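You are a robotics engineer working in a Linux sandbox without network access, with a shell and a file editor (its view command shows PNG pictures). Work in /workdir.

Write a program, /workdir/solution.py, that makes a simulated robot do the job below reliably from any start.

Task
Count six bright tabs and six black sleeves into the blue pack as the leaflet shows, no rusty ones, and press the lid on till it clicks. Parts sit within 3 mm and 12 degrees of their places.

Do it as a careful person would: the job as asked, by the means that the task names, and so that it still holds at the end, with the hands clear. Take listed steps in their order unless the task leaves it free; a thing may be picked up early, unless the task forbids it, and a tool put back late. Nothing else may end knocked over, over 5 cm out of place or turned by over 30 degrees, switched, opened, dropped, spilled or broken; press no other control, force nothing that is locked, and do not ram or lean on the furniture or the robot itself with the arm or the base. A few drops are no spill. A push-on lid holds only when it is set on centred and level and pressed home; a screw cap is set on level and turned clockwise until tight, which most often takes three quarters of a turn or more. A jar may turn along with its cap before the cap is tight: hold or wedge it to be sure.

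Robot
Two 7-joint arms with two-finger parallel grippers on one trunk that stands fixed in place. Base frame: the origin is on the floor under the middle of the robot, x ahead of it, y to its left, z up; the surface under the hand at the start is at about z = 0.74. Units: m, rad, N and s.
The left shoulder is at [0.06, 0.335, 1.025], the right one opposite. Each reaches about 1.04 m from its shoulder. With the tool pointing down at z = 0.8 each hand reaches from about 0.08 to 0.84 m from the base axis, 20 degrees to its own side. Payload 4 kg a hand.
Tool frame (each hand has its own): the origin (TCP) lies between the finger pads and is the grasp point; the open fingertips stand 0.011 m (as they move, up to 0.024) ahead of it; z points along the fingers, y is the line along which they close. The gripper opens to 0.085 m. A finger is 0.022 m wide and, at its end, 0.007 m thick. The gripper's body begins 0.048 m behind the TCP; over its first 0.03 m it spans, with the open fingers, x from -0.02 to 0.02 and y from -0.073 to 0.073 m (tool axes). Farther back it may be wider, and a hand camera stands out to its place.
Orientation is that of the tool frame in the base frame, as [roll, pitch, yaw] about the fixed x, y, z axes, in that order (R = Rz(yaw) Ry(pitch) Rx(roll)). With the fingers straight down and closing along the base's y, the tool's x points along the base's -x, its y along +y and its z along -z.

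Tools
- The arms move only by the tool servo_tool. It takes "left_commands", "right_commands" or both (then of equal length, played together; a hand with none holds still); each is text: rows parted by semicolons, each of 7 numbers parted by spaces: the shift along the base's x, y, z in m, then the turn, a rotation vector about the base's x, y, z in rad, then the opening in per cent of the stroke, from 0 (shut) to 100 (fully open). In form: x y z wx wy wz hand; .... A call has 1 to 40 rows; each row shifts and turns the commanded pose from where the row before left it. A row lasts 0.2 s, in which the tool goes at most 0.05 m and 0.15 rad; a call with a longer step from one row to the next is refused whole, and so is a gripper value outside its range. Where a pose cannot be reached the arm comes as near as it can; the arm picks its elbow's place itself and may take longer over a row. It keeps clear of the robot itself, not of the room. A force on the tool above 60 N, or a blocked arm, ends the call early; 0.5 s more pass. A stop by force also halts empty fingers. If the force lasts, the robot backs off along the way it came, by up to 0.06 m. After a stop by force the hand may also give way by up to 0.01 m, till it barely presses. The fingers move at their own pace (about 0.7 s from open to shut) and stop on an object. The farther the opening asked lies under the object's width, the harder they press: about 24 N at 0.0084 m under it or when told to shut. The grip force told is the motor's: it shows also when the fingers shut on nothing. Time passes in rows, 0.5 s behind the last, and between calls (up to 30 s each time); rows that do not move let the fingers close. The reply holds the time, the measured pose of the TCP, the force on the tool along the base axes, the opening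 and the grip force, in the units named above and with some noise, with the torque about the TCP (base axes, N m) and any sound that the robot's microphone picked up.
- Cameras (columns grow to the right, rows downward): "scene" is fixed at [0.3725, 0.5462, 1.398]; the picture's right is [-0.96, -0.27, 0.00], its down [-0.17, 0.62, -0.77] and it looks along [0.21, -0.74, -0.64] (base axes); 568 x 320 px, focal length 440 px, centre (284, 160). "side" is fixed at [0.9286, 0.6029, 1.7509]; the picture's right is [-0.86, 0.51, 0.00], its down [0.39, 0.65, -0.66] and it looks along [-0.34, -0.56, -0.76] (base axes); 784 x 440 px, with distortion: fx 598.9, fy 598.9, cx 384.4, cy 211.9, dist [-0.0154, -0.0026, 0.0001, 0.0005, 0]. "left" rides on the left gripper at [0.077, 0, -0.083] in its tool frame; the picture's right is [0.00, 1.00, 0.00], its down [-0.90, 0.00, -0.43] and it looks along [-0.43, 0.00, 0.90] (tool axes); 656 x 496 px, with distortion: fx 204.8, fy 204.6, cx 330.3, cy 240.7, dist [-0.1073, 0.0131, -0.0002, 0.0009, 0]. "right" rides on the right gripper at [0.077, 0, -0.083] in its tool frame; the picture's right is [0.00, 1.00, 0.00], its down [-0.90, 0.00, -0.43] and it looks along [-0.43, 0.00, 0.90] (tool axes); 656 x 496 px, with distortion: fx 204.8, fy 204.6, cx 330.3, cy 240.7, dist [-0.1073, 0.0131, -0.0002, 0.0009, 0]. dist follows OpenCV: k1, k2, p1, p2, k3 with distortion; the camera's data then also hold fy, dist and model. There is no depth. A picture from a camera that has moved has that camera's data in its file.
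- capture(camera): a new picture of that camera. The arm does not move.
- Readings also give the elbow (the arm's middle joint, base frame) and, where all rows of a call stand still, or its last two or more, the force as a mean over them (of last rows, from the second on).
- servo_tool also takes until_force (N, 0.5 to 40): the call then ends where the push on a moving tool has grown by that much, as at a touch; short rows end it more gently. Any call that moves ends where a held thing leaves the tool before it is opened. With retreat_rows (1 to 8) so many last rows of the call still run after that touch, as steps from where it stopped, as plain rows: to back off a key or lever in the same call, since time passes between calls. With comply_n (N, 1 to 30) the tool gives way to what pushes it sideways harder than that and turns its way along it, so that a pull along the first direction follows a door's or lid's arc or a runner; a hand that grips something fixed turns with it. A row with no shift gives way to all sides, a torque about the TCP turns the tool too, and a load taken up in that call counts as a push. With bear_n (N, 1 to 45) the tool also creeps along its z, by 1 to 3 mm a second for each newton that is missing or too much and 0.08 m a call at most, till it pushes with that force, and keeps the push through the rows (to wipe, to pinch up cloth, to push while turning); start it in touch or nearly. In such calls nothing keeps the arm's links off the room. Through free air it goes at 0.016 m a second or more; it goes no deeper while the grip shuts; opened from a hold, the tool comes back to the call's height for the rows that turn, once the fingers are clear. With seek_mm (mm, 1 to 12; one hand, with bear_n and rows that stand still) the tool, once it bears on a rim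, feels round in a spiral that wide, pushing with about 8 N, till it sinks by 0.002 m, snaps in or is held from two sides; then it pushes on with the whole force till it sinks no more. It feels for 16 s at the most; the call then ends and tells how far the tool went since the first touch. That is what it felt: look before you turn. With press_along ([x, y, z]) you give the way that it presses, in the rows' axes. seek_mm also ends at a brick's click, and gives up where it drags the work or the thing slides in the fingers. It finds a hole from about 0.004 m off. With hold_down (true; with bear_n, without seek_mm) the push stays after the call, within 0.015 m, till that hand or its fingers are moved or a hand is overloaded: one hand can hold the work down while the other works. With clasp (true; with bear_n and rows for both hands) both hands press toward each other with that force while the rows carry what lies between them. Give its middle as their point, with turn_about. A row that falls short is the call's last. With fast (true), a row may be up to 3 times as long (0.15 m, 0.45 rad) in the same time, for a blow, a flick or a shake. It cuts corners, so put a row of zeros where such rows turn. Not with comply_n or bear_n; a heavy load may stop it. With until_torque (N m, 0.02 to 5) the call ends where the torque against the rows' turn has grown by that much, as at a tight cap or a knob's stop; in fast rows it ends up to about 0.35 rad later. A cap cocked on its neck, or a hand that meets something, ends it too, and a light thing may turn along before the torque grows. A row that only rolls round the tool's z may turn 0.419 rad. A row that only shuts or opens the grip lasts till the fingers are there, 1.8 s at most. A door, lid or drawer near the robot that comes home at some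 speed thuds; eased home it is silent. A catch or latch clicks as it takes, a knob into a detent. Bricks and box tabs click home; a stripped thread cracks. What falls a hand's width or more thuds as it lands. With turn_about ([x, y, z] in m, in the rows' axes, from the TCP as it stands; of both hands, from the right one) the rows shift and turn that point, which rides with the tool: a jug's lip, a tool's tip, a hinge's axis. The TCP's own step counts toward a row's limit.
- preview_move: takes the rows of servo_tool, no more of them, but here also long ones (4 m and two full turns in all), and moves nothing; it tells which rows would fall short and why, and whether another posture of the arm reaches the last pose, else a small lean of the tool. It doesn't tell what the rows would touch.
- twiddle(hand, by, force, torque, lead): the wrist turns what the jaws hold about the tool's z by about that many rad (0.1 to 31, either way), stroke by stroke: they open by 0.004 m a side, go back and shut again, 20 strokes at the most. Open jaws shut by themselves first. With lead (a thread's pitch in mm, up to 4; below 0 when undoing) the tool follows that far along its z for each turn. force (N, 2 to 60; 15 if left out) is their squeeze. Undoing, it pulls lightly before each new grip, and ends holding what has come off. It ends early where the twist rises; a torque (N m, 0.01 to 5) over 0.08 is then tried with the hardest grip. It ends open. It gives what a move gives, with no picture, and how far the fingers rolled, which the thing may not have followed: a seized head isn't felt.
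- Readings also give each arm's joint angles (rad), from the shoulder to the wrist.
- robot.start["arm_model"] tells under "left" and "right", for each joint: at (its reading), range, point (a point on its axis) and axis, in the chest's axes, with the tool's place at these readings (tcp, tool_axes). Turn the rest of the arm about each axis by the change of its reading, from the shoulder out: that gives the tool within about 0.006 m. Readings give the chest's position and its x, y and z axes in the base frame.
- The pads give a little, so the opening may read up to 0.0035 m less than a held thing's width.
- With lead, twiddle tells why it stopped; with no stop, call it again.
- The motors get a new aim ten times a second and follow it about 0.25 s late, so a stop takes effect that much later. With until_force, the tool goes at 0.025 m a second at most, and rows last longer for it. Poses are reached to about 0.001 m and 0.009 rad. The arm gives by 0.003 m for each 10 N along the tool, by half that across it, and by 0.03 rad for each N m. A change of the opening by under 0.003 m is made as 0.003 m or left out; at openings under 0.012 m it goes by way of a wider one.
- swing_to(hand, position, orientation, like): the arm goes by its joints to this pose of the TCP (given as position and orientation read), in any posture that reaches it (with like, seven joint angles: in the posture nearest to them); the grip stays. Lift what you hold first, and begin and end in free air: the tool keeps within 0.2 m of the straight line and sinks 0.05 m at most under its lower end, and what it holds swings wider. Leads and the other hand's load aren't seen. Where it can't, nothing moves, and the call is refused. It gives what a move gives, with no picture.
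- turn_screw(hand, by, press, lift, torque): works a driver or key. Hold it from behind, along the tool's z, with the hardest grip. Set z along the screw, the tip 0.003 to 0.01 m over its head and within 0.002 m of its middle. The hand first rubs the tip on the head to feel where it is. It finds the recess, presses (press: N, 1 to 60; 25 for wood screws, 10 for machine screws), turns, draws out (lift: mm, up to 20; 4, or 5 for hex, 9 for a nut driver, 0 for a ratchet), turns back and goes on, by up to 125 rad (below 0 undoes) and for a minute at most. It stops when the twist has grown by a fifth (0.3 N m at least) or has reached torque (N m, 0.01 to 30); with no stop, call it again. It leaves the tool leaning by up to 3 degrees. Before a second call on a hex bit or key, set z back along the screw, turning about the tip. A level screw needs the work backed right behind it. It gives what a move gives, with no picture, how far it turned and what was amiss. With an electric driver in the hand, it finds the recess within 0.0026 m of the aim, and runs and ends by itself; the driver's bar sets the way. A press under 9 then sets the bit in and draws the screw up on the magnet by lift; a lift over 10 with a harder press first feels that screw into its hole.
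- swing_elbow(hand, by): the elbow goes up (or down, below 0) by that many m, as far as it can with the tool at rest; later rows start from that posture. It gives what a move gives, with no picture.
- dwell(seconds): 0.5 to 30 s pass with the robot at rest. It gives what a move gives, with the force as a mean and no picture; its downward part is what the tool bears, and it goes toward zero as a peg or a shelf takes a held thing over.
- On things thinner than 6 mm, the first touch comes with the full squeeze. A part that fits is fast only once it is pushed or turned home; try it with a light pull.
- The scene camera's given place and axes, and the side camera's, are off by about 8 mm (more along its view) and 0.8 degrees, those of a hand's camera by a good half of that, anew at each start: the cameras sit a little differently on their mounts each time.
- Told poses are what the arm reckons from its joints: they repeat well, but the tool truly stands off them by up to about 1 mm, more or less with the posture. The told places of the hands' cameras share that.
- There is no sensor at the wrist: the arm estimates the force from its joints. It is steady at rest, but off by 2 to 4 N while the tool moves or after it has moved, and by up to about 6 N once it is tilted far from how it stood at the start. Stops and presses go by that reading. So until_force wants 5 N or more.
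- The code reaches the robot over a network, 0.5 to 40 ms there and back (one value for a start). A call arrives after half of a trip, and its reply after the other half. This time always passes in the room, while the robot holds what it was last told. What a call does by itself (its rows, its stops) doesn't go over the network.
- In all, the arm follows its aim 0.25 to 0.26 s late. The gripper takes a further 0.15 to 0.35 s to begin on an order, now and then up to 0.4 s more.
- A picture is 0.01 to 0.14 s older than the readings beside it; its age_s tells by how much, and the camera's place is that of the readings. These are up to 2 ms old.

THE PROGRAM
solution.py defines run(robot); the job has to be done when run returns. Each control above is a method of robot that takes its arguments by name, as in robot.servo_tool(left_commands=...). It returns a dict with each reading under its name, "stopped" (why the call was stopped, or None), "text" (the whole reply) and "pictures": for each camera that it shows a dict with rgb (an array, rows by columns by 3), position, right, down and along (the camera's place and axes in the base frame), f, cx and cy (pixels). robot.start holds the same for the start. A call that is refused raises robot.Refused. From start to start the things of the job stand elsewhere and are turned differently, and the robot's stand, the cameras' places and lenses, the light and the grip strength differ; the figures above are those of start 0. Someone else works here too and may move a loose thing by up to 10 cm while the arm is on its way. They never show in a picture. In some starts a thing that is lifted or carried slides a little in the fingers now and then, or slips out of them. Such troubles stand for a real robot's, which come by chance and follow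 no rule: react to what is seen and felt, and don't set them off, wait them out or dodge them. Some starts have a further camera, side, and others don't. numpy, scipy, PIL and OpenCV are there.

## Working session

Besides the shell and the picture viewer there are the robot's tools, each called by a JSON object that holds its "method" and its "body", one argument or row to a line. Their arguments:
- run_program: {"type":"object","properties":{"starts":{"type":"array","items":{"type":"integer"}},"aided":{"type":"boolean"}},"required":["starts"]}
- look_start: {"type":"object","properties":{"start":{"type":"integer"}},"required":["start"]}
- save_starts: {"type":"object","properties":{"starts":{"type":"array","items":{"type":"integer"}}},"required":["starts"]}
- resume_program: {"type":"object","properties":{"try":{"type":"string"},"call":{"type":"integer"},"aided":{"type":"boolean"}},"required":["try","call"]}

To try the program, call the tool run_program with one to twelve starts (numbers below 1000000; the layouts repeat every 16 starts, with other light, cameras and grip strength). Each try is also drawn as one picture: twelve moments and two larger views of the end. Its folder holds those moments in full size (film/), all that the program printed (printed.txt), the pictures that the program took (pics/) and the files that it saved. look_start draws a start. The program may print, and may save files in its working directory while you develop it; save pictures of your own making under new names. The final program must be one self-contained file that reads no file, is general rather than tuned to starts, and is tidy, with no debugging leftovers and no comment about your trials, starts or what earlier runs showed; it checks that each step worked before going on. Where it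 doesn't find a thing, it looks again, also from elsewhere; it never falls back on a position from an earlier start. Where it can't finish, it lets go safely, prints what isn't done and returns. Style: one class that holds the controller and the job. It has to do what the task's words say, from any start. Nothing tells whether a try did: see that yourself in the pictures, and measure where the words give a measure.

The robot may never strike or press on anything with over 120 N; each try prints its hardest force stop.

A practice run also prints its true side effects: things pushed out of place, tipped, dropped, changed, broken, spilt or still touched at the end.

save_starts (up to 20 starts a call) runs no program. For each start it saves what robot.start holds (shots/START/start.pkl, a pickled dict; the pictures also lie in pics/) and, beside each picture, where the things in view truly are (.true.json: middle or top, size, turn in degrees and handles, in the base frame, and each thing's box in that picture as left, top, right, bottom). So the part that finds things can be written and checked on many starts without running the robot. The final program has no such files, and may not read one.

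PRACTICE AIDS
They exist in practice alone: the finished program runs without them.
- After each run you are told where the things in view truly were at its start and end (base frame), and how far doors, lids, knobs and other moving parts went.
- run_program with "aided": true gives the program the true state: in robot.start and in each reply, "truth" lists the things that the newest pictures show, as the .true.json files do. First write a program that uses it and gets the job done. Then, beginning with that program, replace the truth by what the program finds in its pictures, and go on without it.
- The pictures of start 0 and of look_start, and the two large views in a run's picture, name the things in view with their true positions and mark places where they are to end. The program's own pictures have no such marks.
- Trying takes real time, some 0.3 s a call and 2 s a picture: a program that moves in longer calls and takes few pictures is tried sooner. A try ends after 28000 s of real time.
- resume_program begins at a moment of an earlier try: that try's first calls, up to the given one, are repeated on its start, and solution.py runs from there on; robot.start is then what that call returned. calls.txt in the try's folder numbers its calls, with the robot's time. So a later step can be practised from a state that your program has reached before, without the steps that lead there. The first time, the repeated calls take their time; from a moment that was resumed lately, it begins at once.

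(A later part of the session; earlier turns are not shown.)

```bash
cd /workdir && sed -n 420,670p src/1_vision.py
```

```text
        if sleeve.share > 0.6 and all(distance(sleeve.pose, other.pose) > 0.011 for other in sleeves):
            sleeves.append(sleeve)
            depth[np.all(np.abs(apply(inverse(sleeve.pose), points[:, :, 0])) < SLEEVE_HALF + 0.004, axis=-1)] = 0
    return sorted(sleeves, key=lambda found: -found.share)


def without_outlines(view, board):
    """The view less the outlines of the board, the racks and the pack, which could pass for the lid's."""
    rims = [((0, 0), BOARD_Z, BOARD_HALF), ((0, 0), TABLE_Z, BOARD_HALF), ((0, 0), TABLE_Z, (WALL_U + 0.005, 0.42))]
    for centre, half, top in [((0, PACK_V), np.add(DECK_HALF, margin), 0.755) for margin in (0, 0.004, 0.012)] + [
            (rack, RACK_HALF, RACK_Z) for rack in RACKS]:
        rims += [(centre, BOARD_Z, half), (centre, top, half)]
    free = view.free.copy()
    for centre, z, half in rims:
        for pixel in project(view, apply(board, rectangle(centre, z, half, (300, 300))[:, 0])):
            cv2.circle(free, (round(pixel[0]), round(pixel[1])), 4, 0, -1)
    return SimpleNamespace(**{**vars(view), "free": free})


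def match_lid(views, pose):
    """Shifts a pose till both the lid's sides and its ends are best seen; gives a score and the new pose."""
    shifts = grid((-0.036, 0.037), (-0.036, 0.037), 0.0015).reshape(-1, 3)
    total, count = np.zeros((len(shifts), 2)), np.full((len(shifts), 2), 3.0 * len(views))
    for view in views:
        edges = silhouette(view, apply(pose, LID_OUTLINE), 70) @ apply(pose, LID_OUTLINE)
        if len(edges):
            normal, pixels = edge_pixels(view, edges)[2], project(view, edges[:, 0] + shifts[:, None])
            contrast = sample(view.redness, pixels - 3 * normal) - sample(view.redness, pixels + 4 * normal)
            on_side = np.abs(unit(edges[:, 1] - edges[:, 0]) @ pose[:3, 0]) > 0.7
            visible, groups = in_sight(view, pixels), np.float32([on_side, ~on_side]).T
            total += (np.clip(contrast / 0.025, -1, 1) * visible) @ groups
            count += visible @ groups
    scores = np.min(total / count, axis=1)
    return scores.max(), frame(shifts[np.argmax(scores)]) @ pose


def fit_lid(views, pose, board):
    """Fits the outline of the resting lid, inside which the picture is greener, starting from a pose."""
    local = inverse(board) @ pose
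    under_rim = floor_height(apply(local, rectangle((0, 0), 0, LID_HALF[:2], (12, 4))[:, 0]))
    level = under_rim.max() == floor_height(local[:3, 3]) <= BOARD_Z
    start = flat(*pose[:2, 3], (under_rim.max() if level else under_rim.mean()) + LID_HALF[2], yaw_of(pose))
    spread = [0.003, 0.003, *((0.0003, 0.001, 0.001) if level else (0.003, 0.08, 0.03)), 0.04]
    p, share = fit(views, lambda p: apply(start @ frame(p[:3], p[3:]), LID_OUTLINE), np.zeros(6), spread,
                   (4, 3, 2, 2), outline=140, channel="redness", sharp=0.016)
    return SimpleNamespace(pose=start @ frame(p[:3], p[3:]), half=LID_HALF, share=share, level=level)


def guess_lid(views, board):
    """Up to three rough poses for the clear lid, from the green tint that it gives to what lies under it."""
    step = 0.004
    plan = grid((-0.54, WALL_U), (-0.38, 0.28), step)
    plan[..., 2] = floor_height(plan)
    points = apply(board, plan)
    wood = (plan[..., 2] == BOARD_Z) & ~within(plan, (0, PACK_V), DECK_HALF, 0.013)
    table = (plan[..., 2] == TABLE_Z) & ((plan[..., 1] < LEAFLET_V + 0.01) | (np.abs(plan[..., 0]) > 0.3))
    total, count = np.zeros(plan.shape[:2], np.float32), np.zeros(plan.shape[:2], np.float32)
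    for view in views:
        pixels = project(view, points)
        redness, visible = sample(cv2.blur(view.redness, (3, 3)), pixels), in_sight(view, pixels)
        weight = unit(view.pose[:3, 3] - points)[..., 2] ** 4
        for ground, full_tint in ((wood, 0.08), (table, 0.035)):
            ground = cv2.erode(ground.astype(np.uint8), np.ones((3, 3), np.uint8)).astype(bool) & visible
            if ground.sum() > 200:
                total += ground * weight * np.clip((np.median(redness[ground]) - redness) / full_tint, -0.5, 1.5)
                count += ground * weight
    tint = total / (count + 0.05)
    patch = grid((-0.1, 0.101), (-0.1, 0.101), step)
    yaws, scores, guesses = np.arange(24) * np.pi / 24, [], []
    for yaw in yaws:
        local = apply(flat(0, 0, 0, -yaw), patch)
        inside = within(local, (0, 0), LID_HALF[:2], 0.002)
        rim = within(local, (0, 0), LID_HALF[:2], 0.02) & ~inside
        scores.append(cv2.filter2D(tint, -1, np.float32(inside / inside.sum() - 0.8 * rim / rim.sum())))
    score = np.max(scores, axis=0)
    while len(guesses) < 3 and score.max() > 0.25:
        peak = np.unravel_index(np.argmax(score), score.shape)
        guesses.append(board @ flat(*(plan[peak] + UP * LID_HALF[2]), yaws[np.argmax(scores, axis=0)[peak]]))
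        score[within(plan, plan[peak][:2], (0.07, 0.07))] = 0
    return guesses


def find_lid(views, guess, board):
    """The lid, if close views show its outline near a guess."""
    views = [without_outlines(view, board) for view in views]
    score, pose = max([match_lid(views, guess @ flat(0, 0, 0, yaw)) for yaw in np.arange(-15, 16) * 0.04],
                      key=lambda match: match[0])
    return fit_lid(views, pose, board) if score > 0.42 else None


def contrasts(views, pose, heights):
    """How a strip at some heights over a pose differs from its left and right, in the slanting views.

    Gives for each such view, the best first, its grey, blueness and redness, each less that of both sides.
    """
    strip = grid((-0.003, 0.0031), heights, 0.001).reshape(-1, 3)[:, (0, 2, 1)]
    points = apply(pose, strip + np.outer((0, -0.011, 0.011), (1, 0, 0))[:, None])
    rays = [(apply(inverse(pose), view.pose[:3, 3]), view) for view in views]
    results = []
    for ray, view in sorted(rays, key=lambda pair: np.linalg.norm(pair[0]) + abs(pair[0][0])):
        pixels = project(view, points)
        if 0.45 < -ray[1] / ray[2] < 1.3 and in_sight(view, pixels).all():
            values = np.array([sample(image, pixels) for image in (np.log(view.grey + 8), view.blueness, view.redness)])
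            results.append(values[:, :1] - values[:, 1:])
    return results


def find_tabs(views, board):
    """The tabs that stand in the racks, each marked as rusty or not."""
    tabs = []
    for place in RACK_PLACES:
        pose = board @ flat(*place, RACK_SEAT_Z + TAB_HALF[2])
        seen = contrasts(views, pose, (0.008, 0.0131))
        if seen and np.abs(seen[0][0]).mean(axis=1).min() > 0.1:
            tabs.append(SimpleNamespace(pose=pose, half=TAB_HALF, rusty=seen[0][2].mean() > 0.04))
    return tabs


def shows_tab(views, seat):
    """Whether a tab stands in a slot of the pack; None if no view tells."""
    seen = contrasts(views, seat, (-0.001, 0.0031))
    return bool(np.abs(seen[0]).mean(axis=2).min(axis=1) @ (1, 2, 0) > 0.3) if seen else None


def shows_sleeve(views, seat):
    """Whether a sleeve stands in a pocket of the pack; None if no view tells."""
    seen = contrasts(views, seat, (0.0055, 0.0106))
    return bool(seen[0][0].mean(axis=1).max() < -0.55) if seen else None


def without_things(view, things, margin=0.0015):
    """The view less the parts that some things cover."""
    free = view.free.copy()
    for thing in things:
        pixels = project(view, apply(thing.pose, CORNERS * (thing.half + margin)))
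        if pixels.max() > 0:
            cv2.fillConvexPoly(free, cv2.convexHull(pixels[pixels[:, 0] > -500].round().astype(np.int32)), 0)
    return SimpleNamespace(**{**vars(view), "free": free})


def change(picture, reference):
    """Where a picture differs (1) from another; soft shadows and shifts by a pixel or two don't count."""
    now, then = np.log(picture + np.float32(25)), np.log(reference + np.float32(25))
    then += cv2.medianBlur(np.uint8(np.clip(128.5 + 200 * (now - then), 0, 255)), 51) / 200 - 0.64
    excess = now - np.clip(now, cv2.erode(then, None, iterations=2), cv2.dilate(then, None, iterations=2))
    light = excess.mean(axis=-1)
    hue = np.linalg.norm(excess - light[..., None], axis=-1)
    return np.float32(np.clip(np.hypot(2 * hue, np.where(light > 0, 1.7, 0.8) * light) / 0.2 - 0.25, 0, 1))


def novelty(view, old, board, gone):
    """What is new since an older view from the same place; where things have gone, it must also stand out."""
    points = apply(board, grid((-0.3, 0.3), (-0.15, 0.15), 0.02, FENCE_Z).reshape(-1, 3))
    points = points[in_sight(view, project(view, points)) & in_sight(old, project(old, points))]
    warp = np.linalg.lstsq(np.c_[project(old, points), np.ones(len(points))], project(view, points), rcond=None)[0]
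    new = change(view.colour, cv2.warpAffine(old.colour, warp.T, view.free.shape[::-1]))
    standing_out = change(view.colour, cv2.medianBlur(view.colour, 41))
    return np.minimum(new, np.maximum(standing_out, without_things(view, gone, 0.008).free))


def find_fallen_tabs(views, first, board, things):
    """Rough poses of tabs that would explain what is new since the first views, the likeliest first."""
    gone = [old for old in first.things if all(distance(old.pose, thing.pose) > 0.004 for thing in things)]
    news = [(without_things(view, things), novelty(view, old, board, gone)) for view in views for old in first.views
            if np.abs(view.told - old.told).max() < 0.025]

    def evidence(points, normals):
        """For each view, how much patches at some points speak for a tab (above 0) or against one."""
        for view, new in news:
            ray, pixels = view.pose[:3, 3] - points, project(view, points)
            size = (0.15 / np.linalg.norm(ray, axis=-1)) ** 2 * (0.15 + np.abs(np.sum(unit(ray) * normals, axis=-1)))
            yield size * in_sight(view, pixels) * (sample(new, pixels) - 0.35)

    def rate(trials):
        turns = Rotation.from_euler("ZXY", trials[:, 3:]).as_matrix()
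        points = trials[:, None, :3] + TAB_FACE @ turns.transpose(0, 2, 1)
        aloft = np.min(points[..., 2] - floor_height(points), axis=1)
        each = np.mean(list(evidence(apply(board, points), turns[:, None, :, 1] @ board[:3, :3].T)), axis=-1)
        return np.maximum(each, 0.3 * each).sum(axis=0) - 100 * np.maximum(np.abs(aloft - 0.0005) - 0.001, 0)

    plan = grid((-0.33, 0.33), (-0.2, 0.14), 0.002)
    plan[..., 2] = floor_height(plan) + 0.003
    score = cv2.GaussianBlur(sum(np.maximum(each, 0) for each in evidence(apply(board, plan), UP)), (0, 0), 2.5)
    random, tabs = np.random.default_rng(0), []
    for _ in range(4):
        place, fits = plan[np.unravel_index(np.argmax(score), score.shape)], []
        score[within(plan, place[:2], (0.02, 0.02))] = 0
        for height, lie, spin in ((-0.0025, np.pi / 2, 0), (0.002, 0, np.pi / 2), (0.005, 0, 0)):
            spread = np.array([0.004, 0.004, 0.002, 0.5, 0.2, 0.3])
            trials = np.r_[place + UP * height, 0, lie, spin] + random.normal(size=(1200, 6)) * spread * (1, 1, 1, 6, 1, 1)
            for scale in 0.8 ** np.arange(3, 14):
                best = trials[np.argsort(-rate(trials))[:20]]
                trials = np.r_[best, np.repeat(best, 12, axis=0) + random.normal(size=(240, 6)) * spread * scale]
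            fits.append((rate(best)[0], best[0]))
        share, p = max(fits, key=lambda found: found[0])
        pose = board @ frame(p[:3], Rotation.from_euler("ZXY", p[3:]).as_rotvec())
        tabs.append(SimpleNamespace(pose=pose, half=TAB_HALF, share=share))
    return sorted((tab for tab in tabs if tab.share > 0.05), key=lambda tab: -tab.share)


def match_flat_tab(image, step, reach):
    """How well a tab's outline and window fit a plan view, at each shift within reach pixels of its middle."""
    def at(x, y):
        row, column = np.round(np.array([y, x]) / step).astype(int) + len(image) // 2
        return image[row - reach:row + reach + 1, column - reach:column + reach + 1]

    scores = []
    for s in (-1, 1):
        sides = [at(x, s * 0.0058) - at(x, s * 0.0042) for x in np.linspace(-0.011, 0.011, 7)]
        ends = [at(s * 0.0138, y) - at(s * 0.0122, y) for y in np.linspace(-0.0035, 0.0035, 7)]
        slit = [(at(x, s * 0.0021) - at(x, 0)) * (at(x, s * 0.0021) - at(x, s * 0.0041))
                for x in np.linspace(0.0025, 0.0095, 5)]
        scores += [np.tanh(np.linalg.norm(steps, axis=-1) / 0.2).mean(axis=0) for steps in (sides, ends)]
        scores.append(np.tanh(np.sqrt(np.maximum(np.sum(slit, axis=-1), 0)) / 0.15).mean(axis=0))
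    return np.prod(scores, axis=0) ** (1 / len(scores))


def find_flat_tab(view, board, near):
    """The tab that lies flat near a point, with its z toward the window's end; None if there is none."""
    step, reach, best = 0.0004, 20, (-1.0, None)
    floor = floor_height(apply(inverse(board), near))
    patch = grid((-0.024, 0.0241), (-0.024, 0.0241), step)
    for yaw in np.radians(np.arange(0, 360, 3)):
        pose = flat(*near[:2], floor + TAB_HALF[1], yaw)
        image = np.log(sample(view.colour, project(view, apply(pose, patch))) + np.float32(25))
        score = match_flat_tab(image, step, reach)
        row, column = np.unravel_index(np.argmax(score), score.shape)
        if score.max() > best[0]:
            best = score.max(), pose @ flat((column - reach) * step, (row - reach) * step) @ LYING
    score, pose = best
    level = floor_height(apply(inverse(board) @ pose, TAB_FACE * 0.9)).max() == floor
    return SimpleNamespace(pose=pose, half=TAB_HALF, share=score) if score > 0.7 and level else None


def sight(view, pose, edges):
    """The pose of the board or the pack as one view shows it; None if it isn't near the given one."""
    p, share = fit([view], lambda p: apply(pose @ tilted(p), edges), np.zeros(6),
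                   [0.003, 0.003, 0.0004, 0.001, 0.001, 0.02], (5, 3, 2, 1.5), sharp=15)
    return pose @ flat(*p[:3], p[5]) if share > 0.4 else None


def registered(views, board):
    """The views, each shifted so that it shows the board at the same pose."""
    sightings = [(view, sight(view, board, BOARD_EDGES)) for view in views]
    return [view if seen is None else SimpleNamespace(**{**vars(view), "pose": board @ inverse(seen) @ view.pose})
            for view, seen in sightings]
```

```bash
cd /workdir && cat src/2_reach.py
```

```text
def aimed(tips, yaw, lean=0.0, roll=0.0, gap=0.01):
    """The tool's pose with its fingertips at a point; at yaw 0 the camera is on the side of -x.

    The fingers lean toward the camera's side by lean, and about the tool's x by roll.
    """
    attitude = frame(turn=(0, lean, 0)) @ frame(turn=(roll, 0, 0))
    return flat(*tips, yaw) @ attitude @ DOWN @ frame((0, 0, -tip_depth(gap)))


def wrist_from_shoulder(hand, pose):
    return apply(pose, (0, 0, -HAND_LENGTH)) - SHOULDER * (1, SIDE[hand], 1)


def split(hand, pose):
    """A tool pose as position, tilt from straight down, and yaw counted the way that the wrist can turn."""
    tilt = unit(np.cross(-UP, pose[:3, 2])) * np.arccos(np.clip(-pose[2, 2], -1, 1))
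    wrist = wrist_from_shoulder(hand, pose)
    middle = np.arctan2(wrist[1], wrist[0]) + SIDE[hand] * MID_TWIST
    return np.r_[pose[:3, 3], tilt, middle + wrap(yaw_of(frame(turn=-tilt) @ pose @ DOWN) - middle)]


def route(hand, corners, step):
    """Poses from the first of some corners through the others, no more than a row apart."""
    poses = [corners[0]]
    for start, end in zip(corners, corners[1:]):
        first, last = split(hand, start), split(hand, end)
        way = last - first
        count = np.ceil(max(np.linalg.norm(way[:3]) / step, (np.linalg.norm(way[3:6]) + abs(way[6])) / 0.14))
        for p in np.linspace(first, last, int(count) + 1)[1:]:
            poses.append(frame(p[:3], p[3:6]) @ flat(0, 0, 0, p[6]) @ DOWN)
    return poses


def rows_along(poses):
    """The shifts and turns that lead from each pose to the next, and a last row to come to rest."""
    return [np.r_[(b - a)[:3, 3], turn_of(b @ inverse(a))] for a, b in zip(poses, poses[1:])] + [STILL]


def strain(hand, pose):
    """How awkward a tool pose is for an arm with its elbow up; infinite where it is out of reach."""
    wrist = wrist_from_shoulder(hand, pose)
    reach = np.linalg.norm(wrist)
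    if not 0.3 < reach < 0.72 or wrist[0] < 0.12:
        return np.inf
    elbow_axis = unit(np.cross(UP, wrist))
    dip = np.arccos((FOREARM ** 2 + reach ** 2 - UPPER_ARM ** 2) / (2 * FOREARM * reach))
    forearm = apply(frame(turn=elbow_axis * dip), wrist / reach)
    wrist_axis, bend = unit(np.cross(forearm, pose[:3, 2])), np.arccos(forearm @ pose[:3, 2])
    if wrist_axis @ elbow_axis < -0.1:
        wrist_axis, bend = -wrist_axis, -bend
    twist = wrap(SIDE[hand] * np.arctan2(-wrist_axis @ pose[:3, 0], wrist_axis @ pose[:3, 1]) - MID_TWIST)
    if not -1.3 < bend < 1.85 or abs(twist) > 2.7:
        return np.inf
    wrist_strain = ((bend - 1.1) / 0.75) ** 4 if bend > 0.35 else 4 - 2 * wrist_axis @ elbow_axis
    return (reach / 0.72) ** 12 + (twist / 2.5) ** 4 + wrist_strain + 1 - wrist_axis @ elbow_axis


def within_reach(hand, pose):
    """The pose with the fingers leaning away from the shoulder as far as it takes to reach it."""
    outward = unit(np.cross(-UP, wrist_from_shoulder(hand, pose)))
    poses = [frame(pose[:3, 3], outward * lean) @ frame(turn=turn_of(pose)) for lean in np.arange(0, 0.8, 0.03)]
    return next((p for p in poses if np.linalg.norm(wrist_from_shoulder(hand, p)) < 0.712), poses[-1])


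def hand_boxes(gap):
    """The middles and half sizes of boxes round the fingers, the gripper and its camera, in the tool's frame."""
    tip = tip_depth(gap)
    boxes = [((0, 0, -0.068), (0.02, 0.073, 0.02)), ((0, 0, -0.21), (0.048, 0.048, 0.13)),
             ((0.07, 0, -0.1), (0.033, 0.025, 0.026))]
    for s in (-1, 1):
        boxes += [((0, s * (gap / 2 + 0.004), tip - 0.019), (0.011, 0.004, 0.019)),
                  ((0, s * (gap / 2 + 0.011), tip - 0.025), (0.011, 0.004, 0.015)),
                  ((0, s * (gap / 2 + 0.018), tip - 0.055), (0.018, 0.018, 0.017))]
    return np.moveaxis(np.array(boxes), 1, 0)


def own_box(thing):
    return np.zeros((1, 3)), thing.half[None]


def top_of(thing):
    return thing.pose[2, 3] + np.abs(thing.pose[2, :3]) @ thing.half


def clearance(pose, boxes, things):
    """The narrowest gap between some boxes that ride with a pose and any of the things."""
    if not things:
        return np.inf
    middles, halves = boxes
    local, sizes = inverse(pose) @ np.array([t.pose for t in things]), np.array([t.half for t in things])
    axes, apart = local[:, :3, :3], local[:, :3, 3] - middles[:, None]
    along_own = np.abs(apart) - halves[:, None] - np.einsum("mij,mj->mi", np.abs(axes), sizes)
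    along_theirs = np.abs(np.einsum("nmi,mij->nmj", apart, axes)) - np.einsum("ni,mij->nmj", halves, np.abs(axes))
    return np.maximum(along_own.max(axis=-1), (along_theirs - sizes).max(axis=-1)).min()


def fixtures(board):
    """Boxes for the table, the wall, the leaning leaflet, and the board with its racks and the pack."""
    blocks = TOPS + [((0, 0), (1, 1), TABLE_Z), ((WALL_U + 0.1, 0), (0.12, 1), 2)]
    leaflet = board @ frame((0, LEAFLET_V, TABLE_Z), (-0.58, 0, 0)) @ frame((0, 0.02, 0.16))
    return [SimpleNamespace(pose=leaflet, half=(0.25, 0.02, 0.17))] + [
        SimpleNamespace(pose=board @ flat(*middle), half=(*half, top)) for middle, half, top in blocks]


def grasps(heights, leans, yaws=(0, np.pi), shifts=(0,), rolls=(0,), gap=0.01):
    """Tool poses about an upright thing's middle, with the lowest corner of the pads at the given heights."""
    return [flat(0, 0, 0, yaw) @ aimed((shift, 0, height + PAD_HALF * abs(np.sin(lean))), 0, lean, roll, gap)
            for height, lean, yaw, shift, roll in product(heights, leans, yaws, shifts, rolls)]


def low_grasps(yaws, leans, shifts, rolls=(0,), depth=0.003):
    """Tool poses in a lying thing's frame, with the lowest corner of the pads at a depth under its middle."""
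    return [inverse(LYING) @ flat(0, 0, 0, yaw) @ aimed((shift, 0, 0.017 * abs(roll) - depth), 0, lean, roll)
            @ frame((np.sign(lean) * PAD_HALF, 0, 0))
            for yaw, lean, shift, roll in product(yaws, leans, shifts, rolls)
            if lean == 0 or shift * np.sign(lean) > -0.008]


def bite(hold):
    """The share of a tab that lies between the pads in a hold."""
    points = apply(inverse(hold), TAB_FACE)
    return np.mean((np.abs(points[:, 0]) < PAD_HALF) & (points[:, 2] < tip_depth(0.01) - 0.001))


def turned(poses, count):
    """Each pose at so many headings."""
    return [placed(flat(0, 0, 0, 2 * np.pi * i / count) @ pose, pose[:3, 3]) for pose in poses for i in range(count)]


def overhangs(board, tab):
    """Poses round the top on which a tab lies, in which its window's end stands out over the edge."""
    place = apply(inverse(board), tab.pose[:3, 3])
    return [board @ flat(*point, np.arctan2(*(outside - point)[1::-1])) @ flat(-0.005, 0, TAB_HALF[1]) @ LYING
            for centre, half, z in TOPS if within(place, centre, half) and z == floor_height(place)
            for point, _, outside in rectangle(centre, z, half, [round(side / 0.002) for side in half])]


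# Ways to take hold of things: the tool's poses in the thing's frame, and the opening with which it comes.
ALL_ROUND = np.arange(24) * np.pi / 12
TAB_GRASPS = grasps([0.001, 0.006], np.arange(-5, 6) * 0.1), 0.008
OVERHANG_GRASPS = low_grasps([0], [1.0], (0.0104, 0.012), depth=0.005), 0.018
SLIDING_HOLDS = [frame((across, 0, along)) @ hold for across in (0, -0.005, 0.005) for along in (0, -0.008, 0.008)
                 for hold in low_grasps(ALL_ROUND[::6], [0], [0], depth=-0.001)]
SLEEVE_GRASPS = (grasps([0.0025, 0.0045], [0], shifts=(0, -0.005, 0.005))
                 + grasps([0.002], [-0.2, -0.1, 0.1, 0.2])), 0.015
STANDING_GRASPS = (grasps([-0.005, 0.0, 0.004], [0], ALL_ROUND, (0, -0.006, 0.006))
                   + grasps([-0.007, -0.001, 0.003], np.arange(-5, 0) * 0.15, ALL_ROUND)), 0.018
RAISING_GRASPS = low_grasps([0], (0.95, 1.05), [0.0055]), 0.018
LYING_GRASPS = low_grasps((0, np.pi), np.arange(-5, 3) * 0.15, np.arange(-2, 3) * 0.005, (0, -0.1, 0.1)), 0.018
WIDE_GRASPS = low_grasps(ALL_ROUND, np.arange(-3, 1) * 0.2, np.arange(-2, 3) * 0.005), 0.032
LID_GRASPS = grasps([-0.004], np.arange(-2, 3) * 0.1, gap=2 * LID_HALF[1]), 0.072
ANY_LID_GRASPS = grasps([-0.002, 0.004], np.arange(-4, 5) * 0.12, shifts=(0, -0.025, 0.025),
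                        rolls=np.arange(-3, 4) * 0.08, gap=2 * LID_HALF[1]), 0.072
```

```bash
cd /workdir && sed -n 1,340p src/3_job.py
```

```text
# Stops for pictures over a hand's half of the board: distance from the middle, v, z and the wrist's twist.
SURVEY = [(0.0, -0.03, 0.9, 0.15), (0.0, 0.1, 0.9, 0.15), (0.2, 0.1, 0.9, 0.3), (0.2, -0.03, 0.9, 0.3),
          (0.21, -0.045, 0.82, 0.15), (0.135, -0.045, 0.82, 0.15), (0.035, -0.045, 0.82, 0.15)]
BACKWARD_LOOK = [(0.09, -0.03, 0.82, 3.6)]
WIDER_SURVEY = [(0.3, 0.1, 0.88, 1.0), (0.3, -0.05, 0.9, 4.6), (0.25, -0.2, 0.92, 2.4), (0.05, -0.15, 0.92, 3.0),
                (0.08, 0.08, 0.88, 1.8)]

# Offsets along and across the pack at which a part that catches is tried.
FEELING = np.array([(0, 0), (1, 0), (-1, 0), (0, 1), (0, -1), (2, 0), (-2, 0), (0, 2), (0, -2), (1, 1), (-1, -1),
                    (1, -1), (-1, 1), (3, 0), (-3, 0), (4, 0), (-4, 0)]) * 0.0015
MOST_STEPS, MOST_SETBACKS = 70, 16


class Packer:
    """The controller of both arms, and the job. A step that doesn't work out raises RuntimeError."""

    def __init__(self, robot):
        self.robot, self.state = robot, robot.start
        self.gap = dict.fromkeys(SIDE, OPEN)
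        self.working = None    # the hand that is out over the table
        self.carrying = None   # the plan for the thing that it holds
        self.failed = []       # tool poses that didn't work out
        self.sounds = ""
        self.correction, self.camera = {}, {}
        self.board = self.pack = self.lid = self.fallen_tab = self.first_stock = None
        self.tabs, self.sleeves = [], []
        self.slots, self.pockets = [False] * len(COLUMNS), [False] * len(COLUMNS)
        self.closed = False

    # Moving and sensing

    def tool(self, hand):
        return frame(self.state[hand + "_position"],
                     Rotation.from_euler("xyz", self.state[hand + "_orientation"]).as_rotvec())

    def fail(self, pose, trouble):
        """Gives up a step, noting the tool's pose so that another is preferred next time."""
        self.failed.append(pose)
        raise RuntimeError(trouble)

    def play(self, hand, rows, **limits):
        """Plays rows of shifts and turns; tells why they were stopped, if they were."""
        for first in range(0, len(rows), 40):
            text = ";".join(" ".join(f"{value:.6f}" for value in (*row, 100 * self.gap[hand] / OPEN))
                            for row in rows[first:first + 40])
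            self.state = self.robot.servo_tool(**{hand + "_commands": text}, **limits)
            self.sounds += str(self.state.get("heard", ""))
            if self.state["stopped"]:
                break
        return self.state["stopped"]

    def move(self, hand, *targets, step=0.035):
        """Goes through some poses, and makes sure of arriving at the last."""
        for _ in range(3):
            stopped = self.play(hand, rows_along(route(hand, [self.tool(hand), *targets], step)))
            if stopped and self.carrying and not self.holds(hand):
                raise RuntimeError("a part slipped from the fingers")
            if stopped:
                self.fail(targets[-1], f"the {hand} arm was stopped on its way")
            miss = inverse(targets[-1]) @ self.tool(hand)
            if np.linalg.norm(miss[:3, 3]) < 0.003 and np.linalg.norm(turn_of(miss)) < 0.025:
                return
            targets = targets[-1:]
        self.fail(targets[-1], f"the {hand} arm fell short")

    def travel(self, hand, target):
        """Goes up, across above everything on the table, and down to a pose; the other arm makes room first."""
        if self.working not in (None, hand):
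            self.park(self.working)
        self.working = hand
        level = max([DECK_Z + 0.018] + [top_of(thing) for thing in self.loose_things()]) + 0.05
        above = [raised(pose, max(level - pose[2, 3], 0)) for pose in (self.tool(hand), target)]
        boxes, fixed = hand_boxes(self.gap[hand]), fixtures(self.board)
        room = [clearance(pose, boxes, fixed) for pose in route(hand, above, 0.035)]
        if min(room) < min(room[0], room[-1], 0):
            above[1:1] = [placed(pose, np.array([0.55, SIDE[hand] * 0.15, 0.9])) for pose in above]
        self.move(hand, *above, target)

    def park(self, hand):
        """Brings an arm to rest in front of its shoulder, with its elbow up."""
        rest = flat(0.40, SIDE[hand] * 0.27, 1.0, SIDE[hand] * np.pi / 2) @ DOWN
        if self.working == hand:
            self.travel(hand, rest)
            self.working = None
        if np.abs(np.subtract(self.state[hand + "_joint angles"], ELBOW_UP)).max() > 0.5:
            self.state = self.robot.swing_to(hand=hand, position=rest[:3, 3].tolist(), like=ELBOW_UP,
                                             orientation=Rotation.from_matrix(rest[:3, :3]).as_euler("xyz").tolist())

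    def line_up(self, hand, target):
        """Moves to a pose, then trims the fingertips' place by the arm's smallest steps."""
        self.move(hand, target, step=0.01)
        for _ in range(3):
            miss = np.round(apply(target, (0, 0, 0.035)) - apply(self.tool(hand), (0, 0, 0.035)), 3)[:2]
            if not miss.any():
                break
            self.play(hand, [np.r_[miss, np.zeros(4)], STILL])

    def lower(self, hand, target, beyond=0.0, step=0.0015):
        """Goes straight down to a pose's height, or beyond, till it touches; gives the height that is left."""
        depth = self.tool(hand)[2, 3] - target[2, 3] + beyond
        count = max(int(np.ceil(depth / step)), 1)
        self.play(hand, [(0, 0, -depth / count, 0, 0, 0)] * count + [STILL], until_force=6)
        return self.tool(hand)[2, 3] - target[2, 3]

    def lift(self, hand, height):
        self.move(hand, raised(self.tool(hand), height), step=0.006)

    def grip(self, hand, gap):
        self.gap[hand] = gap
        self.play(hand, [STILL] * 3)

    def holds(self, hand):
        return self.state[hand + "_grasp_force"] > 3 and self.state[hand + "_finger_gap"] > 0.0004

    def look(self, hand):
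        view = make_view(self.robot.capture(camera=hand)["pictures"][hand])
        view.mount = inverse(self.tool(hand)) @ view.told
        view.gap = self.state[hand + "_finger_gap"]
        return self.corrected(hand, view) if hand in self.correction else view

    def corrected(self, hand, view):
        view.pose = view.told @ self.correction[hand]
        hide_fingers(view, view.mount @ self.correction[hand], view.gap)
        return view

    def look_from(self, hand, pose, gap):
        self.gap[hand] = gap
        self.travel(hand, pose)
        return self.look(hand)

    def tour(self, hand, stops):
        side = SIDE[hand]
        poses = [self.board @ flat(-side * u, v, z, np.pi / 2 + side * twist) @ DOWN for u, v, z, twist in stops]
        return [self.look_from(hand, within_reach(hand, pose), OPEN) for pose in poses]

    def look_down_on(self, thing, preferred):
        """A close view from right above a thing, with the preferred hand if it can; None if neither can."""
        effort, options = self.judge(None, OPEN), []
        for hand, yaw, lean, z in product(SIDE, ALL_ROUND, (-0.2, -0.33), (0.797, 0.812)):
            pose = aimed((0, 0, z), yaw, lean, gap=OPEN)
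            pose[:2, 3] += (thing.pose[:3, 3] - apply(pose, self.camera[hand]))[:2]
            options.append((effort(hand, pose) + 2 * (hand != preferred) + 100 * z, hand, pose))
        cost, hand, pose = min(options, key=lambda option: option[0])
        return self.look_from(hand, pose, OPEN) if cost < np.inf else None

    # Finding things

    def find_board(self):
        """Finds the board roughly in the first pictures, else from above with each hand."""
        spots = [spot_board(make_view(picture)) for picture in self.robot.start["pictures"].values()]
        score, self.board = max(spots, key=lambda spot: spot[0])
        for hand in ("right", "left"):
            self.park(hand)
        for hand, x in product(SIDE, (0.45, 0.6)):
            if score < 0.6:
                above = flat(x, SIDE[hand] * 0.15, 1.0, SIDE[hand] * 0.3) @ DOWN
                spots.append(spot_board(self.look_from(hand, above, OPEN)))
                score, self.board = max(spots, key=lambda spot: spot[0])
        score, self.board = spot_board(self.tour("left", SURVEY[:1])[0])
        if score < 0.4:
            raise RuntimeError("the work board wasn't found")

    def calibrate_camera(self, hand):
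        """Finds how a hand's camera sits and where exactly the board is; gives the views taken for that."""
        views = []
        for stops in (SURVEY + BACKWARD_LOOK, WIDER_SURVEY):
            views += self.tour(hand, stops)
            mount = frame(np.mean([view.mount[:3, 3] for view in views], axis=0),
                          np.mean([turn_of(view.mount) for view in views], axis=0))
            result = calibrate(views, mount, views[0].gap)
            if result:
                self.correction[hand], self.board = result
                self.camera[hand] = (mount @ self.correction[hand])[:3, 3]
                self.pack = self.board @ flat(0, PACK_V)
                return [self.corrected(hand, view) for view in views]
        raise RuntimeError(f"the {hand} camera doesn't make out the work board")

    def take_stock(self):
        """Looks over the whole work place, and again from elsewhere while something is missing."""
        if not self.correction:
            self.find_board()
        hands, views = sorted(SIDE, key=lambda hand: hand != self.working), []
        for hand in hands:
            views += self.tour(hand, SURVEY) if hand in self.correction else self.calibrate_camera(hand)
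        views = registered(views, self.board)
        self.count(views)
        self.lid, sleeves = None, self.sleeves
        for hand in (*reversed(hands), None):
            self.look_for_lid(views)
            found = [self.lid, self.list_sleeves(views, sleeves), self.list_tabs(views)]
            if all(found) or not hand:
                break
            views += registered(self.tour(hand, WIDER_SURVEY), self.board)
        if not self.first_stock:
            self.first_stock = SimpleNamespace(views=views, things=deepcopy(self.loose_things()))

    def count(self, views):
        """Corrects the tally of the pack's slots and pockets as far as some views show them."""
        if self.filled():
            return
        for column in range(len(COLUMNS)):
            tab = shows_tab(views, self.seat(column, SLOT_V, TAB_HALF))
            self.slots[column] = self.slots[column] if tab is None else tab
            self.pockets[column] &= shows_sleeve(views, self.seat(column, POCKET_V, SLEEVE_HALF)) is not False

    def list_tabs(self, views):
        """Finds the tabs that aren't packed; tells whether there are enough bright ones."""
        self.tabs, self.fallen_tab = find_tabs(views, self.board), None
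        missing = self.slots.count(False) - sum(not tab.rusty for tab in self.tabs)
        if missing > 0 and self.first_stock:
            known = self.first_stock.things + self.loose_things()
            self.fallen_tab = find_fallen_tab(views, self.first_stock.views, self.board, known)
        return missing <= 0 or bool(self.fallen_tab)

    def list_sleeves(self, views, earlier):
        """Finds the sleeves that aren't packed; tells whether there are enough."""
        self.sleeves = []
        for sleeve in find_sleeves([without_things(view, self.packed_things()) for view in views], self.board):
            column = self.column_of(sleeve.pose)
            if upright(sleeve) and distance(sleeve.pose, self.seat(column, POCKET_V, SLEEVE_HALF)) < 0.003:
                self.pockets[column] = True
                continue
            self.sleeves.append(sleeve)
            sleeve.awkward = not upright(sleeve)
            same = [other for other in earlier if not upright(other) and distance(other.pose, sleeve.pose) < 0.11]
            if same and not upright(sleeve):
                sleeve.pose = facing(sleeve.pose, same[0].pose[:3, 2])
        return len(self.sleeves) >= self.pockets.count(False)

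    def look_for_lid(self, views):
        """Looks closely at the places where the lid may be, till it is found; adds to the views."""
        for guess in guess_lid(views, self.board) + [self.lid_seat()]:
            if not self.lid:
                hand = "left" if guess[1, 3] > 0 else "right"
                u, v, _ = np.minimum(apply(inverse(self.board), guess[:3, 3]), (0.33, 0.1, 1))
                close = self.tour(hand, [(-SIDE[hand] * u, v, 0.86, 0.4), (-SIDE[hand] * u, v, 0.84, 1.6)])
                self.lid = find_lid(close, guess, self.board)
                views += registered(close, self.board)

    def find_pack(self, view):
        """Corrects the pack's pose, which has some play in its nest, from a close view."""
        seen = sight(without_things(view, self.packed_things()), self.pack, PACK_EDGES)
        if seen is None:
            raise RuntimeError("the pack isn't seen in its nest")
        self.pack = raised(seen, -seen[2, 3])

    def refit(self, sleeve, view):
        """Corrects a sleeve's place from a close view; gives the sleeve as that view alone shows it."""
        if upright(sleeve):
            seen = fit_standing([view], self.board, sleeve.pose[:3, 3])
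        else:
            seen = fit_lying([view], sleeve.pose)
        if seen.share < 0.5 or distance(seen.pose, sleeve.pose) > 0.009:
            self.fail(self.tool(self.working), "a sleeve isn't where it was")
        position = np.r_[seen.pose[:2, 3], sleeve.pose[2, 3]]
        sleeve.pose = placed(sleeve.pose if upright(sleeve) else seen.pose, position)
        return seen

    # Planning

    def filled(self):
        return all(self.slots + self.pockets)

    def seat(self, column, v, half):
        return self.pack @ flat(COLUMNS[column], v, PACK_SEAT_Z + half[2])

    def lid_seat(self):
        return self.pack @ flat(0, 0, LID_SEAT_Z + LID_HALF[2])

    def lid_is_on(self):
        return distance(self.lid.pose, self.lid_seat()) < 0.005

    def column_of(self, pose):
        return np.argmin(np.abs(np.subtract(COLUMNS, (inverse(self.pack) @ pose)[0, 3])))

    def next_seat(self, thing, row, v):
        """The empty place of a row for a thing, both ways round: on the thing's side, from the middle outward."""
        side = np.sign((inverse(self.pack) @ thing.pose)[0, 3])
        empty = sorted(np.flatnonzero(np.logical_not(row)), key=lambda i: (COLUMNS[i] * side < 0, abs(COLUMNS[i])))
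        seats = [self.seat(column, v, thing.half) for column in empty]
        free = [seat for seat in seats if clearance(seat, own_box(thing), self.loose_things(but=thing)) > 0]
        return turned(free[:1], 2)

    def packed_things(self):
        return [SimpleNamespace(pose=self.seat(column, v, half), half=half)
                for row, v, half in ((self.slots, SLOT_V, TAB_HALF), (self.pockets, POCKET_V, SLEEVE_HALF))
                for column in np.flatnonzero(row)]

    def loose_things(self, but=None):
        things = *self.packed_things(), *self.tabs, *self.sleeves, self.lid, self.fallen_tab
        return [thing for thing in things if thing and thing is not but]

    def free_spots(self, thing, z, rows=(-0.15, -0.195)):
        """Poses at a height, in front of the board unless rows of v are given, where a thing has room."""
        spots = [self.board @ flat(u, v, z) for u in np.arange(-4, 5) * 0.05 for v in rows]
        return [spot for spot in spots if clearance(spot, own_box(thing), self.loose_things(but=thing)) > 0.03
                and all(strain(hand, spot @ aimed((0, 0, 0), -np.pi / 2)) < np.inf for hand in SIDE)]

    def judge(self, thing, gap):
        """A function that rates a hand's pose at work on a thing: infinite if out of reach or in collision."""
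        boxes, fixed, loose = hand_boxes(gap), fixtures(self.board), self.loose_things(but=thing)

        def effort(hand, pose):
            awkward = strain(hand, pose)
            if awkward == np.inf or clearance(pose, boxes, fixed) < 0.0005:
                return np.inf
            room = clearance(pose, boxes, loose)
            lean = np.linalg.norm(pose[:2, 2]) + 2 * abs(pose[2, 1])
            failures = sum(distance(pose, other) < 0.05 and np.abs(pose - other).max() < 0.14 for other in self.failed)
            return awkward + 3 * lean + 5 * np.exp(-room / 0.003) + failures ** 2 if room > 0.0015 else np.inf

        return effort

    def plan(self, thing, ways_to_hold, goals):
        """The easiest hand and hold for taking a thing to one of some goals; None if there is no way."""
        holds, gap = ways_to_hold
        effort, best = self.judge(thing, gap), None
        picks = [(effort(hand, thing.pose @ hold) + 0.2 * (hand != self.working)
                  + np.linalg.norm(apply(hold, (0, 0, tip_depth(gap)))) / thing.half.max(), hand, hold)
                 for hand in SIDE for hold in holds]
        for first, hand, hold in sorted(picks, key=lambda pick: pick[0]):
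            if first >= (best.first + 0.5 if best else np.inf):
                break
            for goal in goals:
                turn = abs(split(hand, goal @ hold)[6] - split(hand, thing.pose @ hold)[6])
                cost = first + effort(hand, goal @ hold) + 0.15 * turn
                if cost < (best.cost if best else np.inf):
                    best = SimpleNamespace(thing=thing, hand=hand, hold=hold, gap=gap, goal=goal,
                                           first=first, cost=cost)
        return best

    def easiest(self, ways):
        return min(filter(None, ways), key=lambda way: way.cost + 2 * (way.hand != self.working), default=None)

    def plan_aside(self, thing):
        """A way to take the lid or a sleeve to a free spot, a lying sleeve so that it stands or can be stood up."""
        if thing is self.lid:
            spots = self.free_spots(thing, TABLE_Z + LID_HALF[2], (-0.175, -0.22))
```

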